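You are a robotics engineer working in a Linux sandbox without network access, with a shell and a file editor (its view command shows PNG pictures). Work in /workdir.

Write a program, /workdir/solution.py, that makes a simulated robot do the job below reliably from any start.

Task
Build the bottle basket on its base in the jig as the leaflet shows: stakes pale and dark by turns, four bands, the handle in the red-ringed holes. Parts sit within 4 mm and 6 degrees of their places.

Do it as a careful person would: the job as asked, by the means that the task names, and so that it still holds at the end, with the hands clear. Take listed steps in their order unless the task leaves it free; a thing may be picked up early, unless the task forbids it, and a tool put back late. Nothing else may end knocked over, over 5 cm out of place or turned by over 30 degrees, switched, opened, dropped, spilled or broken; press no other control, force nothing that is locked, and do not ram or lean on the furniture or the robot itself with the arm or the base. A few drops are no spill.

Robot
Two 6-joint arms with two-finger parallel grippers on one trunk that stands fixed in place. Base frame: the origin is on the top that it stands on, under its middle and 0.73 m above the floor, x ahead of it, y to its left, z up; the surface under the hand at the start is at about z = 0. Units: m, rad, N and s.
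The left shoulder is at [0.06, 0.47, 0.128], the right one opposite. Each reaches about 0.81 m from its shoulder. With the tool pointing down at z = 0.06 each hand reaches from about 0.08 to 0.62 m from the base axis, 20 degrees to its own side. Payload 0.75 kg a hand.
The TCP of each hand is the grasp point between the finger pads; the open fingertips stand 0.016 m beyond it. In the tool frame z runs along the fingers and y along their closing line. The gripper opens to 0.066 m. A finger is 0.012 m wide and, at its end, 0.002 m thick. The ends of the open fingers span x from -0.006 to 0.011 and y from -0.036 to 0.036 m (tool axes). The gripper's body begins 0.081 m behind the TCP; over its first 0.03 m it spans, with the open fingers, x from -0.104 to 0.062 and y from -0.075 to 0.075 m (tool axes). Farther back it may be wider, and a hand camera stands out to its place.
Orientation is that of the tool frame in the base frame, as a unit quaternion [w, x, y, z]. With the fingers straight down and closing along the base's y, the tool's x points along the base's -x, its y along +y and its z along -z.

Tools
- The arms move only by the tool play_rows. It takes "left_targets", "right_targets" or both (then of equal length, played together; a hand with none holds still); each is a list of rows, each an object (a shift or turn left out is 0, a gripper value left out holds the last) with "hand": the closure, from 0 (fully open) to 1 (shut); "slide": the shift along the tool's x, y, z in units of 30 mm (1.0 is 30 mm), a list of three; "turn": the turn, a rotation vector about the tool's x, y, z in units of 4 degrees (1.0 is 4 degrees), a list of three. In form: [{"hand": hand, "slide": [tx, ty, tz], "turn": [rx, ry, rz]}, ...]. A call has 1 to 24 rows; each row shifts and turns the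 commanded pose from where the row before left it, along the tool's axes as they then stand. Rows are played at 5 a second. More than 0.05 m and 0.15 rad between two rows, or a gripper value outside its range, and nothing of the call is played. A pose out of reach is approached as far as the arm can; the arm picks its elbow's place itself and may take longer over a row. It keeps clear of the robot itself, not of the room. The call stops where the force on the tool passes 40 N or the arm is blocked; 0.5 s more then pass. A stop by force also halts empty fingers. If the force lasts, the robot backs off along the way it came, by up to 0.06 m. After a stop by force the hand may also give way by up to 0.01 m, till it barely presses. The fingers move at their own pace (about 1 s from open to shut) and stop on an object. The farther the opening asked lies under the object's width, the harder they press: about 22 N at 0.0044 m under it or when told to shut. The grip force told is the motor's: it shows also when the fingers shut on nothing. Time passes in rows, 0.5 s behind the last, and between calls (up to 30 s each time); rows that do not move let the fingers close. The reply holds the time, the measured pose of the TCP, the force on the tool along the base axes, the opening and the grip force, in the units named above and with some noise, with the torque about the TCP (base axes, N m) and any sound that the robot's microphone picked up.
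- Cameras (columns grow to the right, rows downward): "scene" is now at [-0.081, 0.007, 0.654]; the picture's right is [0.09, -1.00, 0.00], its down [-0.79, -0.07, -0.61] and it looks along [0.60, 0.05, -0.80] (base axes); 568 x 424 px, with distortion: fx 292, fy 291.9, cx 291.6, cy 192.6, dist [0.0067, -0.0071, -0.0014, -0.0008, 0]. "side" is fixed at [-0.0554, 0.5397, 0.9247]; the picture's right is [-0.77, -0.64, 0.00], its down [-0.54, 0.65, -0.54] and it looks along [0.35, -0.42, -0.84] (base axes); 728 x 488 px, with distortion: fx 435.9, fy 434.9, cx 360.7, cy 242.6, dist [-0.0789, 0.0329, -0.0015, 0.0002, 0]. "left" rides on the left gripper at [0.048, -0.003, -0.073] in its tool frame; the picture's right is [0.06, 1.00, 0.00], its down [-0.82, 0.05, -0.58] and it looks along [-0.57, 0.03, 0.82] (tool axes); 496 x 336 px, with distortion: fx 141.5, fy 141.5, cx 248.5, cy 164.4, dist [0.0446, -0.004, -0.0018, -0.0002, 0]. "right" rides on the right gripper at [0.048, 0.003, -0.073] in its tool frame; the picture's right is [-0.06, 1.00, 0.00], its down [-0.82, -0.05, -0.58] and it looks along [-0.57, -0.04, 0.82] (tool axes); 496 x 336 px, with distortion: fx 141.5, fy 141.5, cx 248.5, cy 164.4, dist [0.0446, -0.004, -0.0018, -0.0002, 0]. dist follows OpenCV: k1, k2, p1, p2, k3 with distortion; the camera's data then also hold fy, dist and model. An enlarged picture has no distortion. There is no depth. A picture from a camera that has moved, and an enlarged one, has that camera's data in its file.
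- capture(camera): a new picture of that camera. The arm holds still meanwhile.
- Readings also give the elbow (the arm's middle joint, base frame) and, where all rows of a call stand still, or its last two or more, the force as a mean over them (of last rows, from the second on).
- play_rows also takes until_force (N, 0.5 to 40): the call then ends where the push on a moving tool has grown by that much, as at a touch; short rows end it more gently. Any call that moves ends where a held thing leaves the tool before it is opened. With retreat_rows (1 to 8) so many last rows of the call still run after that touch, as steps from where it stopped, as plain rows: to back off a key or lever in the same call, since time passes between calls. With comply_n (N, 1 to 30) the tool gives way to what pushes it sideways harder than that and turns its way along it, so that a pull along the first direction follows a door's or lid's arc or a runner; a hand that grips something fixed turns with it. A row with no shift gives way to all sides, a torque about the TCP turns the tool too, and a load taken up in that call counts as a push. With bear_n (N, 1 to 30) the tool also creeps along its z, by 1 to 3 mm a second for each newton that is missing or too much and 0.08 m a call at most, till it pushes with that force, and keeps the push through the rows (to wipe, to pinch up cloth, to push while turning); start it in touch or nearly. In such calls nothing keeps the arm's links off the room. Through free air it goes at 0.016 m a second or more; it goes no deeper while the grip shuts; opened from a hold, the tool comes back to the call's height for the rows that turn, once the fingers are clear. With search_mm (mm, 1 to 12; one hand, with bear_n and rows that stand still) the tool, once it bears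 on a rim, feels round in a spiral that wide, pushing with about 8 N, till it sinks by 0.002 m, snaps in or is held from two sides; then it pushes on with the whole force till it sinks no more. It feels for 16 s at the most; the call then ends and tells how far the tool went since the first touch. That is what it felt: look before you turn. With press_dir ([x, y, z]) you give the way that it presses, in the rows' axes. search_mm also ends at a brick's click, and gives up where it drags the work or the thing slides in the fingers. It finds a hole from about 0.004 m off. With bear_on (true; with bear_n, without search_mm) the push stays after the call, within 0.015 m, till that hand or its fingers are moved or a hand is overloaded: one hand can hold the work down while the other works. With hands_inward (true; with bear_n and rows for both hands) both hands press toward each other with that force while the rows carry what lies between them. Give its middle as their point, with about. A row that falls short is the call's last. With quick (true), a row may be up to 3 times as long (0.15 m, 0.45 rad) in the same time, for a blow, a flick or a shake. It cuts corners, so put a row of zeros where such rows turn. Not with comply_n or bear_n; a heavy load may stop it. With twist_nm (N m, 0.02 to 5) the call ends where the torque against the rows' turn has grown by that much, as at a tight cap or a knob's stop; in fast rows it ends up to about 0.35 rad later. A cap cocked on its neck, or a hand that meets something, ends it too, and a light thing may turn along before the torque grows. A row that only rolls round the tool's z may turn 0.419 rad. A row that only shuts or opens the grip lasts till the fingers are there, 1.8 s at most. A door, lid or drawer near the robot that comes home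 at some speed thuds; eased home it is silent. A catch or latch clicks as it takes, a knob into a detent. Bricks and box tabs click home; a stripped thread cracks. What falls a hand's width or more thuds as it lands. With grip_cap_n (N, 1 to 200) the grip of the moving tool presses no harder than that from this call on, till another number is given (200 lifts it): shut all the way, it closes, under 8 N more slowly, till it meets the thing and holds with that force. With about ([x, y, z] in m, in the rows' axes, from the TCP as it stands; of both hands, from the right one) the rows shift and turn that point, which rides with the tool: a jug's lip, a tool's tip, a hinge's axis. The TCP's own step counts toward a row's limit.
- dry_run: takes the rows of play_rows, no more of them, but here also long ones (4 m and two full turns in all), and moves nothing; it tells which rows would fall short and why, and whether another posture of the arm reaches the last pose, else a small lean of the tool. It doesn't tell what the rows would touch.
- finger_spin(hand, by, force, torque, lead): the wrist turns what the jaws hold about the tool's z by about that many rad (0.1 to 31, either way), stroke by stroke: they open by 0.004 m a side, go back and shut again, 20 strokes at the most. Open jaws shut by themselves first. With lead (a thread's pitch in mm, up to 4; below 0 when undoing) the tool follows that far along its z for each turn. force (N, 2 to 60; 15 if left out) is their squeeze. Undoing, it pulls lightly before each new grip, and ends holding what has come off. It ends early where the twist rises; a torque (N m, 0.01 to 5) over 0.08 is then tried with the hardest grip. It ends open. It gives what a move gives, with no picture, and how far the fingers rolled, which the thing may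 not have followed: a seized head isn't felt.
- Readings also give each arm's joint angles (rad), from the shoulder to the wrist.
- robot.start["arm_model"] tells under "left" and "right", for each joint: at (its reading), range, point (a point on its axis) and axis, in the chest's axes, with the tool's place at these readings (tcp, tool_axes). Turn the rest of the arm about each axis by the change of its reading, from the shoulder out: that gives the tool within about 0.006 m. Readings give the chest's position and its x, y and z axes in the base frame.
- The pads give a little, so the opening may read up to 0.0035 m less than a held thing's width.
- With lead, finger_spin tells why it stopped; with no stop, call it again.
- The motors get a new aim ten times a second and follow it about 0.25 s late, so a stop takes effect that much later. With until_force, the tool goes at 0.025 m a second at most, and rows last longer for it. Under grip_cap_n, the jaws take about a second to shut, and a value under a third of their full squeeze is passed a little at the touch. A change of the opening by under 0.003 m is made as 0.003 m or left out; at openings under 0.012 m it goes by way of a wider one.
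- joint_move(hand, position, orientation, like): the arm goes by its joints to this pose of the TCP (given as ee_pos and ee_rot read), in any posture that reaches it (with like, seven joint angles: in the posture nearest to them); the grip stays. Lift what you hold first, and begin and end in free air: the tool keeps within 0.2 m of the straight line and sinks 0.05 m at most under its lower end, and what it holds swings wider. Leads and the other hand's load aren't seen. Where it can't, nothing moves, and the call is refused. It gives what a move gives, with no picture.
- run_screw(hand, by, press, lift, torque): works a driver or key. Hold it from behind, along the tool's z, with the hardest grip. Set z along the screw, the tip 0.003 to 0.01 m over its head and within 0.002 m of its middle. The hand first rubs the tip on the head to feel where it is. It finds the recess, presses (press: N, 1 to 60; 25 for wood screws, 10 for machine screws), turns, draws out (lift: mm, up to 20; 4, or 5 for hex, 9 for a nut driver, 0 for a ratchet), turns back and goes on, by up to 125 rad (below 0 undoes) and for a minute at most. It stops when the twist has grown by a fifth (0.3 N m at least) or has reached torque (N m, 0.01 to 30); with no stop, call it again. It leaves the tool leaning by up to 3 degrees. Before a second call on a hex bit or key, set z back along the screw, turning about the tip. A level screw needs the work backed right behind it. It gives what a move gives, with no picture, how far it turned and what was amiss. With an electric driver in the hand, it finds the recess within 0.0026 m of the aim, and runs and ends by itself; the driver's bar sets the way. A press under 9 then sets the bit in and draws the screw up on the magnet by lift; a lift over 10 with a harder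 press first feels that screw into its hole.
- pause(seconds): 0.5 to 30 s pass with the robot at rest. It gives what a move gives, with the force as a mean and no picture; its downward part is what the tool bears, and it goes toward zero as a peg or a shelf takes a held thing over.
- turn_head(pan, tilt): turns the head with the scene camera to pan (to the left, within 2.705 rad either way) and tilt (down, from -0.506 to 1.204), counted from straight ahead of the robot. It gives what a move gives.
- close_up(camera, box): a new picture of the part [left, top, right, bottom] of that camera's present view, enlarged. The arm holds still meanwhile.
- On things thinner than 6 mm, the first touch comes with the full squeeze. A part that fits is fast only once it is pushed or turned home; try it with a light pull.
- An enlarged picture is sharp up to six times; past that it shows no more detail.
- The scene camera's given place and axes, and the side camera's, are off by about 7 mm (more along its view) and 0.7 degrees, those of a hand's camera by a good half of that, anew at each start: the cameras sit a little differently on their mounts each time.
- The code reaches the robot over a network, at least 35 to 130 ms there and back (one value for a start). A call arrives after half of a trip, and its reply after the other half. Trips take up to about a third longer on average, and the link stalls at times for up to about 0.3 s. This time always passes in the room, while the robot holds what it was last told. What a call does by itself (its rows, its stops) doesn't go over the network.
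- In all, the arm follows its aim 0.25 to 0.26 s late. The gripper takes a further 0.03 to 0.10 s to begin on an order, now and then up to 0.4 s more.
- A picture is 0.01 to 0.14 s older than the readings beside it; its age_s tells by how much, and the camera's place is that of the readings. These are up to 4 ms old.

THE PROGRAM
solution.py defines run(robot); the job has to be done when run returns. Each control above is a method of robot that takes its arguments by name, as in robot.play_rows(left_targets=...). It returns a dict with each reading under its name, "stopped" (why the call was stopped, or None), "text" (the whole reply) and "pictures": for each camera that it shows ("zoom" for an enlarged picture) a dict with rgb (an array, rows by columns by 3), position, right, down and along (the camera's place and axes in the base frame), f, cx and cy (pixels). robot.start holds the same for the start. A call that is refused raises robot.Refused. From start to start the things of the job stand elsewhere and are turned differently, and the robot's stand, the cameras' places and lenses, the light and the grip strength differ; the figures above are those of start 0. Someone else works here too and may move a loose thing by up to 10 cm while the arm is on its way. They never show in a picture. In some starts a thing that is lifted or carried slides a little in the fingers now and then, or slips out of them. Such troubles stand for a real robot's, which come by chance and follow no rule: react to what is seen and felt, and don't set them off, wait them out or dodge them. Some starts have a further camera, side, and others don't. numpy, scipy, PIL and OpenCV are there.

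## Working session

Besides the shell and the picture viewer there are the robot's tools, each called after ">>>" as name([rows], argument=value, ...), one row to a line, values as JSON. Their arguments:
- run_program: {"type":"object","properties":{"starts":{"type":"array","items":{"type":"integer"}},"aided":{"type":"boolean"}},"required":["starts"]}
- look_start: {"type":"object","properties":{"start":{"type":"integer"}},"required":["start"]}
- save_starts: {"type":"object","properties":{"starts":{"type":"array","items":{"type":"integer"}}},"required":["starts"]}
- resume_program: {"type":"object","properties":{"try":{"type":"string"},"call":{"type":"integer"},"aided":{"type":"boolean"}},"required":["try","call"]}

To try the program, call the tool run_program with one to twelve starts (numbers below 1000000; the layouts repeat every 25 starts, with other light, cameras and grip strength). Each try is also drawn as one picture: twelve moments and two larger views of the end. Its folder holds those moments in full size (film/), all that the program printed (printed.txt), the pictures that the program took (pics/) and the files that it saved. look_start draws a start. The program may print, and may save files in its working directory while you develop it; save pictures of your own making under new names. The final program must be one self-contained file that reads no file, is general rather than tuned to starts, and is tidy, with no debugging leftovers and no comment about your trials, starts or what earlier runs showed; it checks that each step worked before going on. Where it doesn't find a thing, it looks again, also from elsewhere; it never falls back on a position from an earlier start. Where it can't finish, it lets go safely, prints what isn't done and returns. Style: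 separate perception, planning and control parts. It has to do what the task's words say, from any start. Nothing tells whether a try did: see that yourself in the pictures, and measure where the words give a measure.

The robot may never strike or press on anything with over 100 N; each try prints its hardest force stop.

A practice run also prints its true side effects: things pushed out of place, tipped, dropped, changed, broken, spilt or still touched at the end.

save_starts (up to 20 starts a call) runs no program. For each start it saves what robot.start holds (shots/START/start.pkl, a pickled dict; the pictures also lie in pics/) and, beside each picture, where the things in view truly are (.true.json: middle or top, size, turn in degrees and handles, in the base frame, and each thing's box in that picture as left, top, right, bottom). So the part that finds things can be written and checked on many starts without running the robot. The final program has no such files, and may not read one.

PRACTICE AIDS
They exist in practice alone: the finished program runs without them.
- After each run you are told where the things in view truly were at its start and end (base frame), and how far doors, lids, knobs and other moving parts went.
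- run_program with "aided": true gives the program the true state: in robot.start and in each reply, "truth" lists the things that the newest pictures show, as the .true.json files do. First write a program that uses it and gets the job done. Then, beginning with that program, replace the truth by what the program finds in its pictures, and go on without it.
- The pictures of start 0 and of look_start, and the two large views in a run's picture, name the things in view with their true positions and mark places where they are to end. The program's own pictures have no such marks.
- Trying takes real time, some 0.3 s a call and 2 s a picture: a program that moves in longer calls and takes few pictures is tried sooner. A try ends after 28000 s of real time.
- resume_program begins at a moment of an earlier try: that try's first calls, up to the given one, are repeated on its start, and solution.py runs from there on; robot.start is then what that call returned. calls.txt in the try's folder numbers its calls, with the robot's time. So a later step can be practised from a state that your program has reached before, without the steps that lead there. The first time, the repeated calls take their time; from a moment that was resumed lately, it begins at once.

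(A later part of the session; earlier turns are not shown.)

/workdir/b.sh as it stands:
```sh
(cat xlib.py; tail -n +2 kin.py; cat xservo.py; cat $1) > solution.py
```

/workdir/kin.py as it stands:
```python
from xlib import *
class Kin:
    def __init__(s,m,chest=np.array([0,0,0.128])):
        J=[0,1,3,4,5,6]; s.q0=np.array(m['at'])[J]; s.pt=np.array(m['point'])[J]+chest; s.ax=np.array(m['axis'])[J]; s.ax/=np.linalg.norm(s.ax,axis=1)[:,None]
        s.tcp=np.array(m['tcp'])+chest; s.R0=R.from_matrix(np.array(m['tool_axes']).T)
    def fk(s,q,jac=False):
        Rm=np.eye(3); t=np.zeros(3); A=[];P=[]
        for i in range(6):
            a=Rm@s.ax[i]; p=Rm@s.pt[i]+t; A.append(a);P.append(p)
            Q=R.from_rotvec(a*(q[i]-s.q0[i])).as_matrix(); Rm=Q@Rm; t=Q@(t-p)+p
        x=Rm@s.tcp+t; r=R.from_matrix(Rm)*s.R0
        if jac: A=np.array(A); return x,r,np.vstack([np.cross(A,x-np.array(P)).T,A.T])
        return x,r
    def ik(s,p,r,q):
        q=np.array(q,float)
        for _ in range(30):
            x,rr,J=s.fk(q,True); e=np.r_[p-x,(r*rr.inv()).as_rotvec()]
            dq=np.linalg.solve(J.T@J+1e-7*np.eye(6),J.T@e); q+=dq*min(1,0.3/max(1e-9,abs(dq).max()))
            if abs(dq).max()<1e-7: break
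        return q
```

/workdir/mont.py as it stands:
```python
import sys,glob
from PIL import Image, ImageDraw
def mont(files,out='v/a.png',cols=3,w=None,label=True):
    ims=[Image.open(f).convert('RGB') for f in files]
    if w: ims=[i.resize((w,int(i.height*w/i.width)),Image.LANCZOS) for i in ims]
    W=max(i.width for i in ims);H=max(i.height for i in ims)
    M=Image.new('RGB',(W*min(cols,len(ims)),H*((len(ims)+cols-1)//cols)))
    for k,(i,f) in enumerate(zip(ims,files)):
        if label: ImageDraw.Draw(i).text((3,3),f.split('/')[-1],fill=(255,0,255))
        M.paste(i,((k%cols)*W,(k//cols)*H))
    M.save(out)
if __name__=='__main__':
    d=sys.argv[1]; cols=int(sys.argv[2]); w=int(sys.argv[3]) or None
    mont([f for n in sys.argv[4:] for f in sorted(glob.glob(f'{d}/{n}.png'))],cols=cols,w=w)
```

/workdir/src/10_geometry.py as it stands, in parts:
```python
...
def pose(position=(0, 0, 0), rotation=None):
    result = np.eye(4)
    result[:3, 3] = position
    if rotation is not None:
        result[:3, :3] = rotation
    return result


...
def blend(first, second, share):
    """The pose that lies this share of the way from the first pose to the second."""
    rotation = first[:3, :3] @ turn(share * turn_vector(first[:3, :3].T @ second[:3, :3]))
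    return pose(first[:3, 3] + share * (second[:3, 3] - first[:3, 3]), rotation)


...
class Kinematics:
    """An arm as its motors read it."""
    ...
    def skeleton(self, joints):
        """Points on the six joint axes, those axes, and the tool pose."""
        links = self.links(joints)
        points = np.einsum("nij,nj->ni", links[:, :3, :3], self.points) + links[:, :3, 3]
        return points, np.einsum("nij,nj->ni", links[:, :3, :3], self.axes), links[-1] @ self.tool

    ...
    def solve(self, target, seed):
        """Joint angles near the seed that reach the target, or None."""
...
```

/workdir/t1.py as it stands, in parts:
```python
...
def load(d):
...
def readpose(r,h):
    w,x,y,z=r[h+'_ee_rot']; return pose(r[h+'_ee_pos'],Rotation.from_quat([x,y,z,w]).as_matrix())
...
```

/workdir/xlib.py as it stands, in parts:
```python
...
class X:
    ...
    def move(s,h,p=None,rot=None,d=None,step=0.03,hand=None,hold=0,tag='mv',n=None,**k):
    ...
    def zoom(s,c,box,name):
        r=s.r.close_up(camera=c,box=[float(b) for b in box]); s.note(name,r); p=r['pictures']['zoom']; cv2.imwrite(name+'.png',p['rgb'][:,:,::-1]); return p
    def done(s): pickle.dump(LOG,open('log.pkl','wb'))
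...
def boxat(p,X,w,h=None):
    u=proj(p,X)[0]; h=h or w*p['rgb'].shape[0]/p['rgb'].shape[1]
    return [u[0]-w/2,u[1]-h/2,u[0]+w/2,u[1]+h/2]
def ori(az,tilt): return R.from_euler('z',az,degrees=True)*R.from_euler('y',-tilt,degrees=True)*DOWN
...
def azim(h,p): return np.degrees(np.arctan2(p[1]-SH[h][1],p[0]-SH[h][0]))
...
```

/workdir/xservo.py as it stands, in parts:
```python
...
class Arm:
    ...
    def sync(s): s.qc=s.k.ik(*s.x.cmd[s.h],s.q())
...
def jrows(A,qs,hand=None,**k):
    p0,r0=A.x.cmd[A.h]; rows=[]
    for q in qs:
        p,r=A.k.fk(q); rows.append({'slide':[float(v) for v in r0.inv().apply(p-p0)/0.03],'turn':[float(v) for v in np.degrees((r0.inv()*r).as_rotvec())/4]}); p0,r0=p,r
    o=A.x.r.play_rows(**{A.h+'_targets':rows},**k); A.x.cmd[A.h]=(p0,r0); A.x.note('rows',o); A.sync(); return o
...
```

View /workdir/v/b.png

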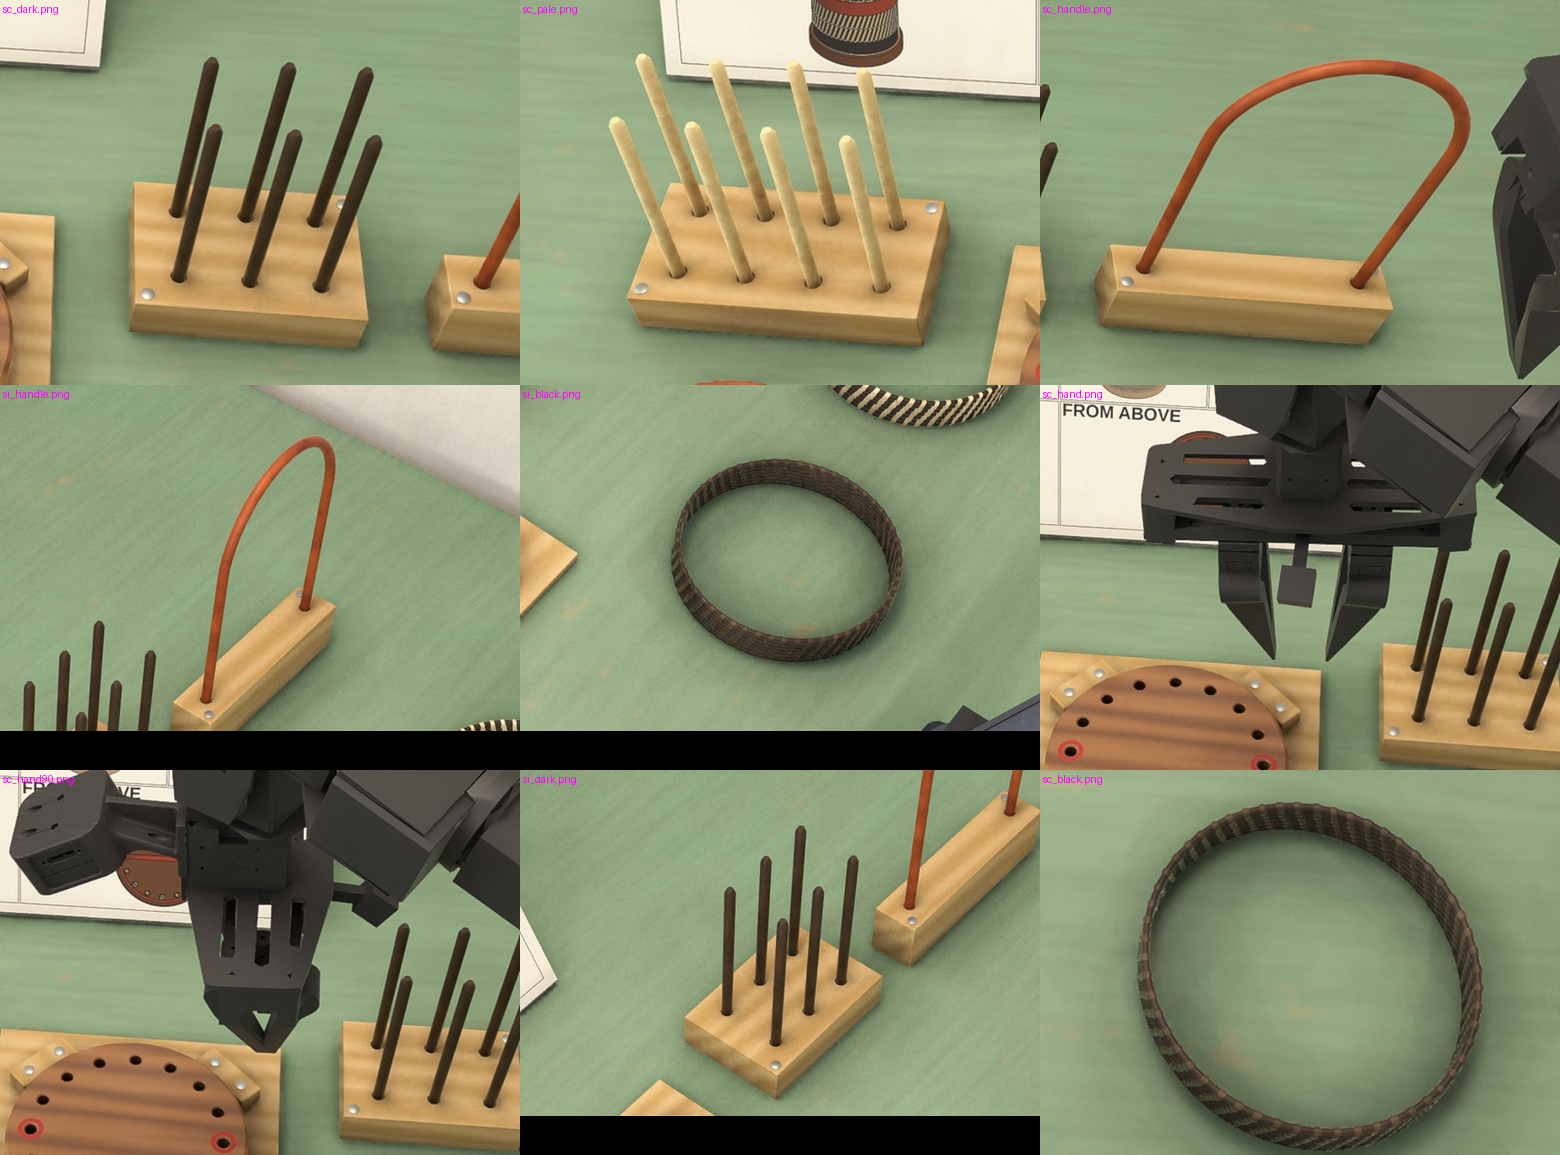

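View /workdir/v/a.png

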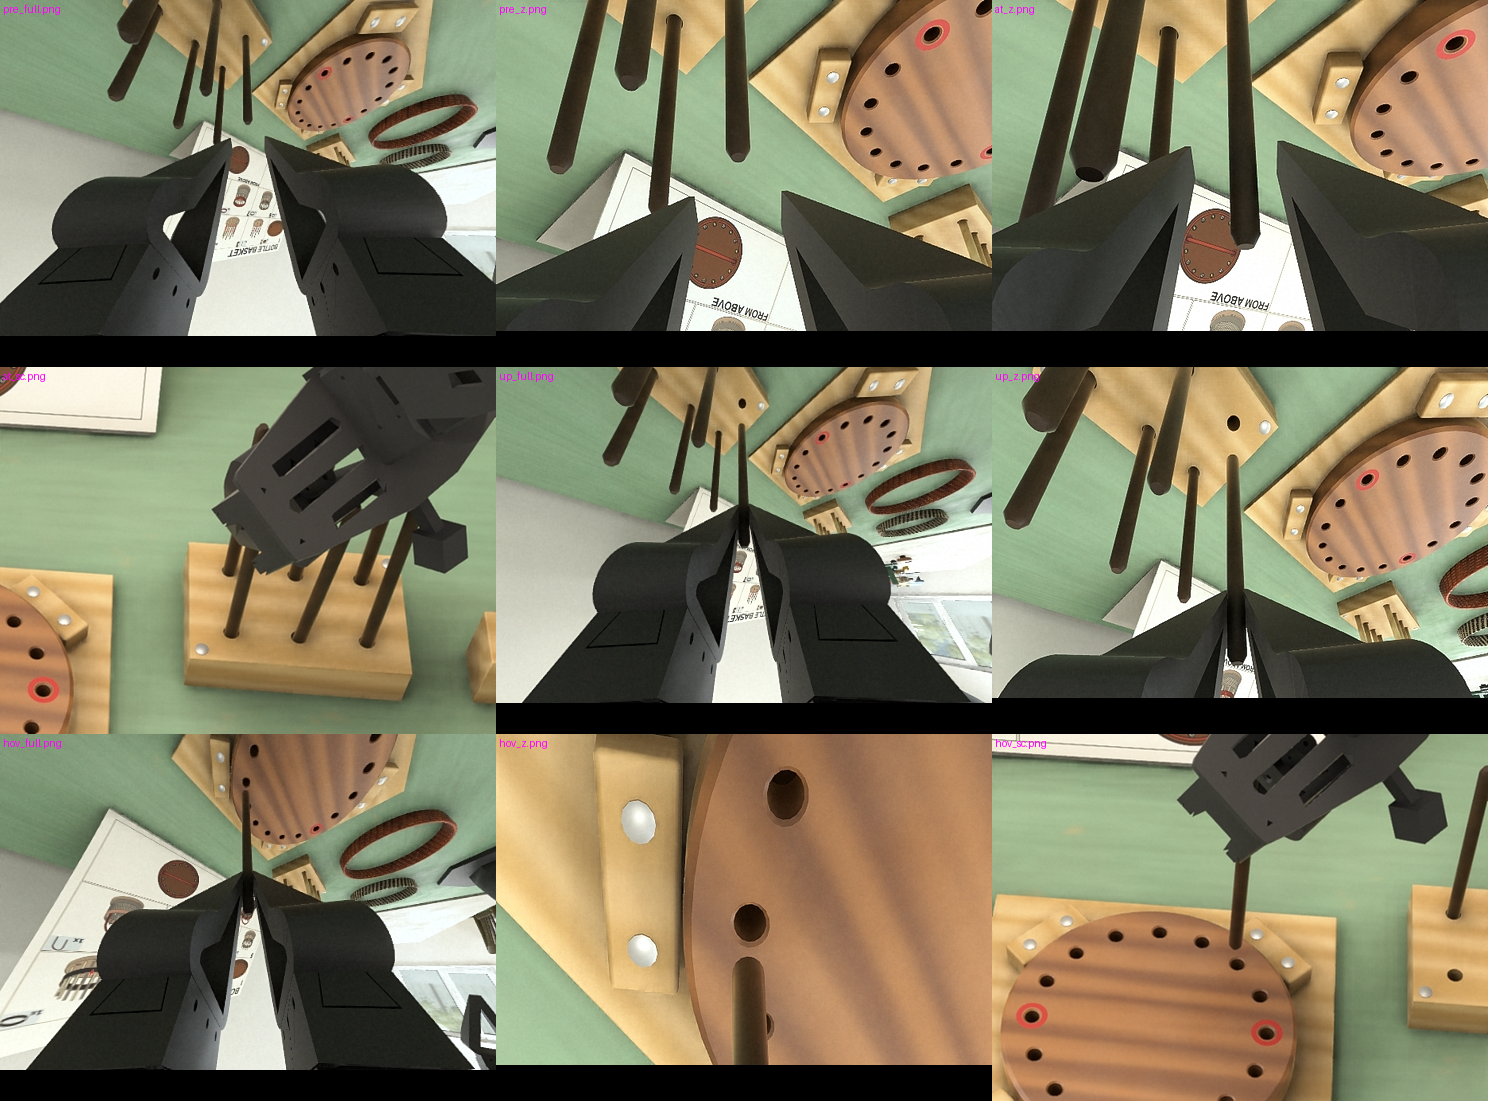

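```bash
cd /workdir && cat > t2.py <<'E'
from t1 import *
import collections
for h in ('left','right'):
  for s in (1,3,6,16):
    d=f'runs/008_start{s}'; L=pickle.load(open(d+'/log.pkl','rb')); Bc,am=pickle.load(open(d+'/B.pkl','rb'))
    K=Kinematics(am[h],pose([0,0,0.128])); D=[]; prev=None
    for tag,r,cmd,pics in L:
        if 'clock' not in r: continue
        T=pose(cmd[h][0],Rotation.from_quat(cmd[h][1]).as_matrix())
        q=K.solve(readpose(r,h),np.array(r[h+'_joint angles'])[K.JOINTS]); qc=K.solve(T,q)
        if prev is not None and np.abs(T-prev).max()>1e-3 and qc is not None:
            qb=K.solve(blend(prev,T,0.8),qc); P=K.skeleton(q)[0]
            D.append((q-qc,qc-qb,q,np.linalg.norm((P[4]-P[1])[:2])))
        prev=T
    e=np.array([x[0] for x in D])*1e3; v=np.array([x[1] for x in D])*1e3
    print(h,s,len(D),' | '.join('%5.1f±%3.1f %5.1f±%3.1f'%(e[v[:,j]>10,j].mean(),e[v[:,j]>10,j].std(),e[v[:,j]<-10,j].mean(),e[v[:,j]<-10,j].std()) for j in range(6)))
print(K.limits, K.points, K.axes, K.rest)
E
python3 t2.py; cat runs/007_start0/printed.txt | head -60; cat old/e4.py
```

```text
left 1 34   0.1±4.0  -2.5±10.2 | -15.0±10.8   5.8±17.7 |  81.5±15.2 124.6±15.9 |  20.9±14.8  -0.9±15.9 | -105.6±11.3 -97.5±8.7 |   1.8±28.8 -33.1±25.1
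left 3 34  -3.0±3.7   1.3±8.5 |  -7.0±4.2  11.5±5.2 |  -7.3±5.8  12.5±4.8 |  -3.0±8.2   1.0±6.5 |  -1.0±3.9   2.7±6.5 |  -7.0±5.6   7.3±8.0
left 6 34   0.3±3.5   1.7±8.6 |  -8.9±4.5   8.3±7.8 |  -5.8±5.1  13.4±4.7 |  -1.8±10.1   1.5±6.7 |  -3.6±2.9   4.4±4.5 |  -7.3±5.7   5.7±9.7
left 16 34  -1.0±3.1   0.8±8.8 |  -9.7±6.2   7.9±6.6 |  -4.2±4.3  16.2±5.5 |  -3.0±7.6  -0.9±6.2 |  -7.3±4.8  -0.1±5.0 |  -2.9±5.1   5.2±7.8
right 1 35   0.0±4.1   4.1±3.5 |  -2.7±4.9  15.5±7.6 | -11.1±4.2   7.6±7.3 |  -8.9±6.1  -4.5±4.9 |  -0.2±5.7   8.9±4.1 |  -3.9±4.2  12.6±4.6
right 3 35   0.7±3.9   3.4±5.7 |  -6.1±6.7  13.5±9.3 |  -6.0±9.1  14.1±12.2 |  -9.7±9.4  -1.8±6.5 |  -2.2±8.4   4.8±10.1 |  -5.8±4.2  12.3±7.9
right 6 35  -1.4±3.2   4.2±5.0 |  -4.3±4.2  12.5±11.0 |  -6.3±5.3  12.4±7.2 |  -6.0±6.2  -1.5±4.1 |  -2.8±6.6   6.3±4.2 |  -5.4±3.9   9.9±4.5
right 16 35   0.5±4.0   8.7±3.4 |  -2.9±5.9  16.5±7.1 |  -4.4±7.2  13.6±6.0 | -17.4±5.5 -11.1±4.3 |  -4.4±5.6   4.5±5.2 |  -1.9±4.1  14.9±4.8
[[-3.0543  3.0543]
 [-1.8151  1.2217]
 [ 0.0349  3.1067]
 [-3.0543  3.0543]
 [-1.8326  2.1991]
 [-3.0543  3.0543]] [[ 0.06   -0.47    0.08  ]
 [ 0.06   -0.47    0.128 ]
 [ 0.1216 -0.4471  0.4267]
 [ 0.3069 -0.3784  0.4571]
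 [ 0.3996 -0.344   0.4723]
 [ 0.3978 -0.3448  0.3676]] [[ 0.      0.      1.    ]
 [-0.3479  0.9375  0.    ]
 [-0.3479  0.9375  0.    ]
 [ 0.9267  0.3439  0.1518]
 [-0.3477  0.9376 -0.0012]
 [-0.0174 -0.0078 -0.9998]] [ 0.3553  0.0206  1.3978 -0.0012  1.7422  0.3527]
mv t 2.0 pos [0.2523 0.3482 0.2496] err mm [ 2.3 -1.8 -0.4] deg [-0.6 -0.1  0.1] F [3.1, -3.1, 2.6] op 0.066 0.1  
mv t 4.4 pos [0.3566 0.0558 0.1562] err mm [ 1.6 -4.2  0.2] deg [-0.6  0.2 -0.8] F [-4.4, -7.8, -2.0] op 0.0234 0.0  
up2: (23 -17 56) (0 -25 -37) (1 -12 32) (29 -15 65) (18 -24 51) (-6 8 -69) (1 8 -52) 
up8: (2 -6 -50) (6 -16 8) (-17 -35 -65) (-16 -36 -56) (0 -20 40) (0 -10 14) (-3 -5 50) 
diag3: (-61 26 -11) (-62 24 -12) (-62 16 -19) (-68 14 -11) (-65 18 -4) (-48 2 -11) (-60 10 -5) 
diag10: (-59 20 -6) (-66 27 -10) (-77 30 4) (-84 31 -9) (-77 25 -12) (-75 17 11) (-77 25 -3) 
mv t 76.8 pos [ 0.3972 -0.0946  0.1772] err mm [-2.8 -3.6 -4.8] deg [-0.5  0.3  0.2] F [4.2, 5.8, 1.5] op 0.0234 0.1  
  sv 0 [-3.8 -4.9 -0.8] [ 0.3 -0.  -0.3] [ -1. -20.  33.  -0. -18.   6.];  sv 1 [-3.4 -3.2 -5.8] [-0.7  0.4  0.7] [ -1.  -1.  16.   6.  -0. -17.];  sv 2 [ 1.3 -1.8 -1.3] [-0.5 -0.3  0. ] [ -1.   1.   3. -14.  -2.   6.];
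grip t 80.8 pos [ 0.4014 -0.0902  0.1272] err mm [-6.9 -6.1 -0.9] deg [ 0.2  0.6 -0.1] F [-4.8, -3.7, 0.5] op 0.0058 22.7  
mv t 81.8 pos [ 0.404  -0.0896  0.1663] err mm [ -4.3  -5.5 -11.8] deg [-1.   0.9  0.1] F [0.8, 0.6, -3.0] op 0.0058 22.0  
([0.404, -0.093, 0.108], 1, -88.0, [0.045, 0.171])
mv t 83.2 pos [0.3923 0.0099 0.1737] err mm [-3.7 -9.1 -2.3] deg [-0.3  0.2 -0.4] F [-4.9, -6.7, -2.2] op 0.0058 22.1  
  sv 0 [1.4 2.8 1.2] [ 0.6  0.  -0. ] [ -2.   6. -11.   9.  -4.  -3.];  sv 1 [-2.3 -2.5  9.6] [ 0.7 -0.5  0. ] [  1. -27.  18.  -0.  -8.   1.];  sv 2 [-0.9  0.3  0.2] [-0.   0.1  0. ] [ 1.  0. -1.  2.  3. -0.];  sv 3 [-0.5  1.5  0.6] [ 0.3 -0.1  0.2] [ 2.  1. -2.  2. -4. -1.];
[0.396 0.019 0.026] ([0.398, 0.02, 0.1], 1, -81.0, [0.037, 0.163])
mv t 87.1 pos [0.3971 0.0225 0.158 ] err mm [-0.7 -5.6  4.8] deg [ 0.3 -0.3 -0.2] F [0.2, 1.0, 2.3] op 0.0058 22.0  
    ([0.398, 0.021, 0.1], 1, -80.0, [0.037, 0.163])
mv t 88.0 pos [0.3975 0.0227 0.1564] err mm [-0.3 -5.4  6.2] deg [ 0.5 -0.3 -0.2] F [0.8, -0.2, 2.6] op 0.0058 22.2  
    ([0.399, 0.021, 0.098], 1, -80.0, [0.035, 0.161])
mv t 88.8 pos [0.3979 0.023  0.1525] err mm [ 0.1 -5.1  5.3] deg [ 0.2 -0.3 -0.2] F [0.2, 1.5, 1.7] op 0.0058 22.1  
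    ([0.399, 0.021, 0.094], 1, -80.0, [0.031, 0.157])
mv t 89.5 pos [0.3976 0.0225 0.1498] err mm [-0.2 -5.6  5.6] deg [ 0.2 -0.3 -0.2] F [0.9, 0.4, 3.0] op 0.0058 22.0  
    ([0.399, 0.021, 0.091], 1, -80.0, [0.028, 0.154])
mv t 90.4 pos [0.3977 0.0226 0.1475] err mm [-0.1 -5.5  6.3] deg [ 0.3 -0.5 -0.2] F [1.3, 2.2, 4.8] op 0.0058 22.0  
    ([0.399, 0.021, 0.089], 1, -80.0, [0.026, 0.152])
mv t 91.2 pos [0.3981 0.0236 0.1471] err mm [ 0.3 -4.5  8.9] deg [ 0.6 -0.7 -0.2] F [0.8, 2.0, 5.6] op 0.0058 21.5  
    ([0.399, 0.021, 0.089], 0, -80.0, [0.026, 0.152])
mv t 92.0 pos [0.3987 0.0245 0.147 ] err mm [ 0.9 -3.6 11.8] deg [ 1.1 -0.9 -0.2] F [1.6, 1.9, 7.3] op 0.0058 22.1  
    ([0.4, 0.022, 0.089], 1, -80.0, [0.026, 0.152])
mv t 92.9 pos [0.3996 0.0259 0.1468] err mm [ 1.8 -2.2 14.6] deg [ 1.5 -1.2 -0.2] F [3.5, 4.9, 9.1] op 0.0058 22.1  
    ([0.4, 0.023, 0.089], 1, -80.0, [0.026, 0.152])
mv t 93.7 pos [0.3998 0.0263 0.1456] err mm [ 2.  -1.8 16.4] deg [ 1.7 -1.4 -0.2] F [3.5, 4.6, 10.7] op 0.0058 22.0  
    ([0.4, 0.023, 0.089], 2, -80.0, [0.026, 0.152])
mv t 94.4 pos [0.3998 0.0264 0.1449] err mm [ 2.  -1.7 18.7] deg [ 1.9 -1.4 -0.1] F [3.3, 3.4, 11.0] op 0.0058 22.5  
    ([0.4, 0.023, 0.089], 2, -80.0, [0.026, 0.152])
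mv t 95.2 pos [0.3997 0.0262 0.1425] err mm [ 1.9 -1.9 19.3] deg [ 1.8 -1.5 -0.3] F [2.7, 3.2, 10.3] op 0.0058 22.0  
    ([0.4, 0.023, 0.089], 2, -80.0, [0.026, 0.152])
mv t 96.0 pos [0.3999 0.0266 0.141 ] err mm [ 2.1 -1.5 20.8] deg [ 2.  -1.7 -0.1] F [1.5, 1.9, 9.9] op 0.0058 22.2  
    ([0.4, 0.023, 0.089], 2, -80.0, [0.026, 0.152])
mv t 96.8 pos [0.4    0.0269 0.1401] err mm [ 2.2 -1.2 22.9] deg [ 2.2 -1.7 -0.2] F [1.2, 0.8, 10.7] op 0.0058 22.3  
    ([0.4, 0.023, 0.089], 2, -80.0, [0.026, 0.152])
mv t 97.6 pos [0.3998 0.0267 0.1367] err mm [ 2.  -1.4 22.5] deg [ 2.1 -1.6 -0.2] F [0.7, 1.7, 10.8] op 0.0058 22.0  
    ([0.4, 0.023, 0.089], 2, -80.0, [0.026, 0.152])
grip t 99.1 pos [0.3995 0.027  0.1368] err mm [ 1.7 -1.1 22.6] deg [ 2.3 -1.5 -0.3] F [-0.5, -0.7, -0.3] op 0.0198 0.0  
    ([0.428, 0.092, 0.051], 124, 25.0, [0.012, 0.09])
mv t 100.0 pos [0.3941 0.0187 0.1574] err mm [ -3.7  -9.4 -16.8] deg [ 1.1 -0.9 -0.3] F [0.4, -0.1, -3.1] op 0.0198 0.0  
    ([0.51, 0.057, 0.004], 90, 172.0, [-0.001, 0.008])
def run(robot):
    x=X(robot); S=robot.start['pictures']; h='right'; A=Arm(x,h)
    B=np.array([0.355,0.06,0.026])
    x.move('left',p=[0.25,0.35,0.25])
    az=azim(h,B); r=ori(az,30); P=B+[0,0,0.13]; u=np.array([np.cos(np.radians(az)),np.sin(np.radians(az)),0]); v=np.cross([0,0,1],u)
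    x.move(h,p=P,rot=r,hand=0.65); rng=np.random.default_rng(0)
    def tip(): return x.pos(h)+x.rot(h).apply(r.inv().apply([0,0,-0.12]))
    for name,back,n in [('up2',[0,0,0.025],2),('up8',[0,0,0.025],8),('diag3',np.array([0,0,0.02])-0.012*u+0.012*v,3),('diag10',np.array([0,0,0.02])-0.012*u+0.012*v,10)]:
        print(name,end=': ')
        for i in range(7):
            d=np.r_[rng.uniform(-0.003,0.003,2),0]
            x.quiet=True; x.move(h,p=P+d+back); x.move(h,p=P+d,n=n); x.quiet=False
            e=tip()-(P+d-[0,0,0.12]); print('(%s)'%I([e@u,e@v,e[2]],1e4),end=' ')
        print()
    T=np.array([0.40,-0.091,0.132]); az=azim(h,T); r=ori(az,30)
    x.move(h,p=T+[0,0,0.05],rot=r); A.servo(T+[0.001,0.001,-0.004],r,n=3)
    x.grip(h,1.0); x.move(h,d=[0,0,0.05]); print(truth(x,'dark',T))
    Hh=B+0.058*np.array([np.cos(np.radians(-45)),np.sin(np.radians(-45)),0]); az=azim(h,Hh); r=ori(az,30)
    x.move(h,p=Hh+[0,0,0.15],rot=r); A.servo(Hh+[0.001,0.001,0.132],r); print(Hh,truth(x,'dark',Hh))
    for i in range(14):
        x.move(h,d=[0,0,-0.003]); print('   ',truth(x,'dark',Hh))
        if i in(3,6,13): x.zoom('scene',boxat(S['scene'],Hh+[0,0,0.04],94),'in_sc%d'%i)
    x.grip(h,0.7); print('   ',truth(x,'dark',Hh)); x.move(h,d=[0,0,0.06]); print('   ',truth(x,'dark',Hh))
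    x.zoom('scene',boxat(S['scene'],Hh+[0,0,0.04],94),'out_sc')
    x.done()
```

```bash
cd /workdir && cat > e6.py <<'E'
def run(robot):
    x=X(robot); x.quiet=True; S=robot.start['pictures']; h='right'; A=Arm(x,h)
    B=np.array([0.355,0.06,0.026])
    x.move('left',p=[0.25,0.35,0.25])
    az=azim(h,B); r=ori(az,30); P=B+[0,0,0.14]
    x.move(h,p=P,rot=r,hand=0.65); rng=np.random.default_rng(0); A.sync()
    mid=np.array([0,10,1,-4,4,3])*1e-3; q0=A.q()
    for j,b in [(0,12),(1,-35),(1,35),(2,30),(4,30),(4,-30),(5,40),(3,30)]:
        for prof in ([1,1,0],[1,1,0.5,0],[1,1,.66,.33,0],[1,1,.8,.6,.4,.2,0]):
            E=[];O=[]
            for i in range(7):
                q=A.q(); qc=q-mid; qc[j]=q0[j]-mid[j]+rng.uniform(-0.005,0.005)
                jrows(A,[qc+np.eye(6)[j]*b*1e-3*s for s in prof]); q1=A.q(); E.append((q1-qc)[j]*1e3); O.append(np.abs(np.delete(q1-q,j)).max()*1e3)
            print('J%d b%d n%d: %.1f ± %.1f  others %.1f'%(j+1,b,len(prof)-2,np.mean(E),np.std(E),np.max(O)),end=' | ')
        print()
    # gripper silhouettes
    P=np.array([0.2,-0.03,0.30])
    x.move(h,p=[0.3,-0.1,0.25],rot=ori(70,30))
    sc=S['scene']; v=P-sc['position']; v/=np.linalg.norm(v); z=np.array([0.,1,0]); z-=v*(z@v); z/=np.linalg.norm(z)
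    for name,xx in (('side',np.cross(v,z)),('top',v)):
        if name=='side' and xx[2]>0: xx=-xx
        Rm=R.from_matrix(np.stack([xx,np.cross(z,xx),z],1)); x.move(h,p=P,rot=Rm,hand=0.7)
        x.zoom('scene',boxat(sc,P-0.07*z,170),'g_'+name)
    x.done()
E
sh b.sh e6.py
```

```text
(no output)
```

>>> run_program(starts=[0,3], aided=true)

```text
start 0: the program crashed; ended at 134 s after 87 calls; force stops 0; side effects: none; picture: runs/009_start0/film.png
truly, at the start (base frame, m): pale stake middle [0.4, 0.311, 0.069], turned -90.0 degrees; pale stake middle [0.44, 0.311, 0.069], turned -90.0 degrees; pale stake middle [0.4, 0.277, 0.069], turned -90.0 degrees; pale stake middle [0.44, 0.277, 0.069], turned -90.0 degrees; pale stake middle [0.4, 0.243, 0.069], turned -90.0 degrees; pale stake middle [0.441, 0.242, 0.069], turned -90.0 degrees; pale stake middle [0.399, 0.208, 0.069], turned -90.0 degrees; pale stake middle [0.44, 0.209, 0.069], turned -90.0 degrees; dark stake middle [0.4, -0.091, 0.069], turned -90.0 degrees; dark stake middle [0.44, -0.091, 0.069], turned -90.0 degrees; dark stake middle [0.4, -0.125, 0.069], turned -90.0 degrees; dark stake middle [0.44, -0.125, 0.069], turned -90.0 degrees; dark stake middle [0.4, -0.159, 0.069], turned -90.0 degrees; dark stake middle [0.44, -0.159, 0.069], turned -90.0 degrees; black woven band middle [0.164, -0.105, 0.012], turned -83.0 degrees; striped woven band middle [0.273, 0.474, 0.012], turned 179.0 degrees
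truly, at the end (base frame, m): pale stake middle [0.4, 0.311, 0.069], turned -90.0 degrees; pale stake middle [0.44, 0.311, 0.069], turned -90.0 degrees; pale stake middle [0.4, 0.277, 0.069], turned -90.0 degrees; pale stake middle [0.44, 0.277, 0.069], turned -90.0 degrees; pale stake middle [0.4, 0.243, 0.069], turned -90.0 degrees; pale stake middle [0.441, 0.242, 0.069], turned -90.0 degrees; pale stake middle [0.399, 0.208, 0.069], turned -90.0 degrees; pale stake middle [0.44, 0.209, 0.069], turned -90.0 degrees; dark stake middle [0.4, -0.091, 0.069], turned -90.0 degrees; dark stake middle [0.44, -0.091, 0.069], turned -90.0 degrees; dark stake middle [0.4, -0.125, 0.069], turned -90.0 degrees; dark stake middle [0.44, -0.125, 0.069], turned -90.0 degrees; dark stake middle [0.4, -0.159, 0.069], turned -90.0 degrees; dark stake middle [0.44, -0.159, 0.069], turned -90.0 degrees; black woven band middle [0.164, -0.105, 0.012], turned -83.0 degrees; striped woven band middle [0.273, 0.474, 0.012], turned 179.0 degrees
J1 b12 n1: 7.9 ± 1.2  others 5.7 | J1 b12 n2: 6.8 ± 1.2  others 7.7 | J1 b12 n3: 7.6 ± 1.9  others 15.6 | J1 b12 n5: 8.2 ± 1.4  others 20.0 | 
J2 b-35 n1: -7.1 ± 1.5  others 9.6 | J2 b-35 n2: -0.5 ± 2.6  others 25.3 | J2 b-35 n3: 4.9 ± 3.1  others 37.3 | J2 b-35 n5: 21.8 ± 10.6  others 91.9 | 
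J2 b35 n1: 16.0 ± 15.9  others 66.9 | J2 b35 n2: 20.8 ± 4.3  others 28.4 | J2 b35 n3: 29.2 ± 7.5  others 28.8 | J2 b35 n5: 29.1 ± 9.5  others 43.8 | 
Traceback (most recent call last):
  File "solution.py", line 127, in run
    jrows(A,[qc+np.eye(6)[j]*b*1e-3*s for s in prof]); q1=A.q(); E.append((q1-qc)[j]*1e3); O.append(np.abs(np.delete(q1-q,j)).max()*1e3)
    ~~~~~^^^^^^^^^^^^^^^^^^^^^^^^^^^^^^^^^^^^^^^^^^^^
  File "solution.py", line 113, in jrows
    o=A.x.r.play_rows(**{A.h+'_targets':rows},**k); A.x.cmd[A.h]=(p0,r0); A.x.note('rows',o); A.sync(); return o
Refused: row 1 steps farther than a row can; nothing moved

start 3: the program crashed; ended at 134 s after 87 calls; force stops 0; side effects: none; picture: runs/009_start3/film.png
truly, at the start (base frame, m): pale stake middle [0.4, 0.311, 0.069], turned -90.0 degrees; pale stake middle [0.44, 0.311, 0.069], turned -90.0 degrees; pale stake middle [0.4, 0.277, 0.069], turned -90.0 degrees; pale stake middle [0.44, 0.277, 0.069], turned -90.0 degrees; pale stake middle [0.4, 0.243, 0.069], turned -90.0 degrees; pale stake middle [0.441, 0.242, 0.069], turned -90.0 degrees; pale stake middle [0.399, 0.208, 0.069], turned -90.0 degrees; pale stake middle [0.44, 0.209, 0.069], turned -90.0 degrees; dark stake middle [0.4, -0.091, 0.069], turned -90.0 degrees; dark stake middle [0.44, -0.091, 0.069], turned -90.0 degrees; dark stake middle [0.4, -0.125, 0.069], turned -90.0 degrees; dark stake middle [0.44, -0.125, 0.069], turned -90.0 degrees; dark stake middle [0.4, -0.159, 0.069], turned -90.0 degrees; dark stake middle [0.44, -0.159, 0.069], turned -90.0 degrees; black woven band middle [0.147, -0.041, 0.012], turned -74.0 degrees; striped woven band middle [0.242, 0.463, 0.012], turned 166.0 degrees
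truly, at the end (base frame, m): pale stake middle [0.4, 0.311, 0.069], turned -90.0 degrees; pale stake middle [0.44, 0.311, 0.069], turned -90.0 degrees; pale stake middle [0.4, 0.277, 0.069], turned -90.0 degrees; pale stake middle [0.44, 0.277, 0.069], turned -90.0 degrees; pale stake middle [0.4, 0.243, 0.069], turned -90.0 degrees; pale stake middle [0.441, 0.242, 0.069], turned -90.0 degrees; pale stake middle [0.399, 0.208, 0.069], turned -90.0 degrees; pale stake middle [0.44, 0.209, 0.069], turned -90.0 degrees; dark stake middle [0.4, -0.091, 0.069], turned -90.0 degrees; dark stake middle [0.44, -0.091, 0.069], turned -90.0 degrees; dark stake middle [0.4, -0.125, 0.069], turned -90.0 degrees; dark stake middle [0.44, -0.125, 0.069], turned -90.0 degrees; dark stake middle [0.4, -0.159, 0.069], turned -90.0 degrees; dark stake middle [0.44, -0.159, 0.069], turned -90.0 degrees; black woven band middle [0.147, -0.041, 0.012], turned -74.0 degrees; striped woven band middle [0.242, 0.463, 0.012], turned 166.0 degrees
J1 b12 n1: 6.6 ± 1.2  others 11.0 | J1 b12 n2: 6.7 ± 1.4  others 5.6 | J1 b12 n3: 6.0 ± 0.9  others 8.0 | J1 b12 n5: 3.8 ± 1.7  others 9.1 | 
J2 b-35 n1: -8.9 ± 2.2  others 19.9 | J2 b-35 n2: -10.8 ± 4.5  others 11.3 | J2 b-35 n3: -9.7 ± 2.6  others 14.5 | J2 b-35 n5: -11.4 ± 2.8  others 16.7 | 
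J2 b35 n1: 19.0 ± 2.3  others 19.9 | J2 b35 n2: 18.1 ± 1.4  others 16.2 | J2 b35 n3: 17.4 ± 2.8  others 16.5 | J2 b35 n5: 18.4 ± 2.8  others 36.6 | 
Traceback (most recent call last):
  File "solution.py", line 127, in run
    jrows(A,[qc+np.eye(6)[j]*b*1e-3*s for s in prof]); q1=A.q(); E.append((q1-qc)[j]*1e3); O.append(np.abs(np.delete(q1-q,j)).max()*1e3)
    ~~~~~^^^^^^^^^^^^^^^^^^^^^^^^^^^^^^^^^^^^^^^^^^^^
  File "solution.py", line 113, in jrows
    o=A.x.r.play_rows(**{A.h+'_targets':rows},**k); A.x.cmd[A.h]=(p0,r0); A.x.note('rows',o); A.sync(); return o
Refused: row 1 steps farther than a row can; nothing moved
```

```bash
cd /workdir && cat > e6.py <<'E'
def run(robot):
    x=X(robot); x.quiet=True; S=robot.start['pictures']; h='right'; A=Arm(x,h)
    B=np.array([0.355,0.06,0.026])
    x.move('left',p=[0.25,0.35,0.25])
    az=azim(h,B); r=ori(az,30); P=B+[-0.02,-0.03,0.14]
    x.move(h,p=P,rot=r,hand=0.65); rng=np.random.default_rng(0); A.sync()
    qc0=A.qc.copy(); D=[]
    for j,b in [(0,12),(1,-35),(2,30),(4,30),(4,-30),(5,40),(3,30)]:
        for prof in ([1,1,0],[1,1,.66,.33,0]):
            for i in range(6):
                qc=qc0.copy(); qc[j]+=rng.uniform(-0.005,0.005)
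                jrows(A,[qc+np.eye(6)[j]*b*1e-3*s for s in prof]); D.append((j,b,len(prof),qc-qc0,A.q()-qc0))
    for j in range(6):
        for sg in (1,-1,-1,1):
            for i in range(10):
                qc=A.qc.copy(); qc[j]+=sg*(0.0015 if j==0 else 0.004); jrows(A,[qc]); D.append((j,0,1,qc-qc0,A.q()-qc0))
    pickle.dump(D,open('D.pkl','wb'))
    P=np.array([0.2,-0.03,0.30])
    x.move(h,p=[0.3,-0.1,0.25],rot=ori(70,30))
    sc=S['scene']; v=P-sc['position']; v/=np.linalg.norm(v); z=np.array([0.,1,0]); z-=v*(z@v); z/=np.linalg.norm(z)
    for name,xx in (('side',np.cross(v,z)),('top',v)):
        if name=='side' and xx[2]>0: xx=-xx
        Rm=R.from_matrix(np.stack([xx,np.cross(z,xx),z],1)); x.move(h,p=P,rot=Rm,hand=0.7)
        x.zoom('scene',boxat(sc,P-0.07*z,170),'g_'+name)
    x.done()
E
sh b.sh e6.py
```

```text
(no output)
```

>>> run_program(starts=[3], aided=true)

```text
start 3: the program ran to its end; ended at 314 s after 331 calls; force stops 0; side effects: none; picture: runs/010_start3/film.png
truly, at the start (base frame, m): pale stake middle [0.4, 0.311, 0.069], turned -90.0 degrees; pale stake middle [0.44, 0.311, 0.069], turned -90.0 degrees; pale stake middle [0.4, 0.277, 0.069], turned -90.0 degrees; pale stake middle [0.44, 0.277, 0.069], turned -90.0 degrees; pale stake middle [0.4, 0.243, 0.069], turned -90.0 degrees; pale stake middle [0.441, 0.242, 0.069], turned -90.0 degrees; pale stake middle [0.399, 0.208, 0.069], turned -90.0 degrees; pale stake middle [0.44, 0.209, 0.069], turned -90.0 degrees; dark stake middle [0.4, -0.091, 0.069], turned -90.0 degrees; dark stake middle [0.44, -0.091, 0.069], turned -90.0 degrees; dark stake middle [0.4, -0.125, 0.069], turned -90.0 degrees; dark stake middle [0.44, -0.125, 0.069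], turned -90.0 degrees; dark stake middle [0.4, -0.159, 0.069], turned -90.0 degrees; dark stake middle [0.44, -0.159, 0.069], turned -90.0 degrees; black woven band middle [0.147, -0.041, 0.012], turned -74.0 degrees; striped woven band middle [0.242, 0.463, 0.012], turned 166.0 degrees
truly, at the end (base frame, m): pale stake middle [0.4, 0.311, 0.069], turned -90.0 degrees; pale stake middle [0.44, 0.311, 0.069], turned -90.0 degrees; pale stake middle [0.4, 0.277, 0.069], turned -90.0 degrees; pale stake middle [0.44, 0.277, 0.069], turned -90.0 degrees; pale stake middle [0.4, 0.243, 0.069], turned -90.0 degrees; pale stake middle [0.441, 0.242, 0.069], turned -90.0 degrees; pale stake middle [0.399, 0.208, 0.069], turned -90.0 degrees; pale stake middle [0.44, 0.209, 0.069], turned -90.0 degrees; dark stake middle [0.4, -0.091, 0.069], turned -90.0 degrees; dark stake middle [0.44, -0.091, 0.069], turned -90.0 degrees; dark stake middle [0.4, -0.125, 0.069], turned -90.0 degrees; dark stake middle [0.44, -0.125, 0.069], turned -90.0 degrees; dark stake middle [0.4, -0.159, 0.069], turned -90.0 degrees; dark stake middle [0.44, -0.159, 0.069], turned -90.0 degrees; black woven band middle [0.147, -0.041, 0.012], turned -74.0 degrees; striped woven band middle [0.242, 0.463, 0.012], turned 166.0 degrees
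```

```bash
cd /workdir && cat > t3.py <<'E'
import pickle,numpy as np
from PIL import Image
D=pickle.load(open('runs/010_start3/D.pkl','rb'))
qc=np.array([d[3] for d in D])*1e3; q=np.array([d[4] for d in D])*1e3
try:
    import matplotlib; matplotlib.use('Agg'); import matplotlib.pyplot as plt; print('mpl')
    f,a=plt.subplots(6,1,figsize=(16,12))
    for j in range(6): a[j].plot(qc[:,j],'.-'); a[j].plot(q[:,j],'.-'); a[j].grid()
    plt.tight_layout(); plt.savefig('v/b.png')
except Exception as e:
    import cv2; im=np.full((1200,1640,3),255,np.uint8)
    for j in range(6):
        for g in range(-40,41,10): cv2.line(im,(0,int(100+200*j-g*2)),(1640,int(100+200*j-g*2)),(200,200,200) if g else (0,0,0))
        for A,c in((qc,(255,0,0)),(q,(0,0,255))):
            cv2.polylines(im,[np.int32(np.c_[np.arange(len(A))*5,100+200*j-A[:,j]*2*(3 if j==0 else 1)])],False,c)
    for k in range(0,85,12): cv2.line(im,(k*5,0),(k*5,1200),(0,160,0))
    cv2.imwrite('v/b.png',im)
for k in range(0,84,6):
    j=D[k][0]; e=(q-qc)[k:k+6,j]; print(D[k][:3],e.round(1),e.std().round(1),np.abs(np.diff(q[k:k+6],axis=0)).max(0).round(1))
E
python3 t3.py; python3 mont.py runs/010_start3 2 0 g_side g_top
```

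```text
(0, 12, 3) [6.8 7.8 9.5 9.5 9.5 8.4] 1.0 [8.  0.8 3.1 3.4 1.7 4.4]
(0, 12, 5) [7.1 8.1 6.  8.2 8.  6.1] 0.9 [10.1  0.2  0.5  4.1  5.1  3.7]
(1, -35, 3) [-0.8 -1.9 -9.2 -4.4 -1.7  1.1] 3.3 [0.3 9.5 6.5 3.9 9.2 0.2]
(1, -35, 5) [-5.1 -3.5 -6.6 -6.5  2.3 -2.5] 3.0 [ 0.6 14.2  4.8  3.2  6.8  0.4]
(2, 30, 3) [-5.2 -6.8 -9.6 -5.7 -1.4 -4. ] 2.5 [0.5 3.  4.  1.7 3.8 0.8]
(2, 30, 5) [ 4.4  3.8 -4.6  0.   9.2 -3.4] 4.8 [ 0.5  0.2 14.7  4.4 12.3  7.1]
(4, 30, 3) [19.  11.6 23.1 24.4 12.6 17.1] 4.8 [ 0.5  0.8  4.9  4.3 11.9  0.9]
(4, 30, 5) [19.5 11.7  6.1 13.8  9.3 10.9] 4.1 [ 0.4  0.6  2.5  1.8 12.8  0.5]
(4, -30, 3) [ 3.7 11.9  7.7 13.9  5.2  2.2] 4.2 [ 0.2  0.3  0.5  1.6 15.7  0.6]
(4, -30, 5) [ 0.7  9.7 -2.2  3.7  7.4  7.9] 4.2 [0.3 0.5 2.3 3.4 9.4 0.7]
(5, 40, 3) [13.8 10.   6.6  8.7  7.3  7.1] 2.5 [0.2 0.3 0.8 3.8 8.1 7. ]
(5, 40, 5) [15.3 11.8  8.8 11.2 11.2  3.2] 3.7 [0.6 0.3 0.6 4.1 4.3 8.8]
(3, 30, 3) [-2.5  1.4  1.7  1.2 -8.2  7.8] 4.8 [ 0.5  0.5  1.8 19.8  3.7  8.4]
(3, 30, 5) [ 2.3 -2.5 -3.7 -3.5 -0.1 -2.7] 2.2 [0.3 0.3 0.9 9.7 5.  4.1]
```

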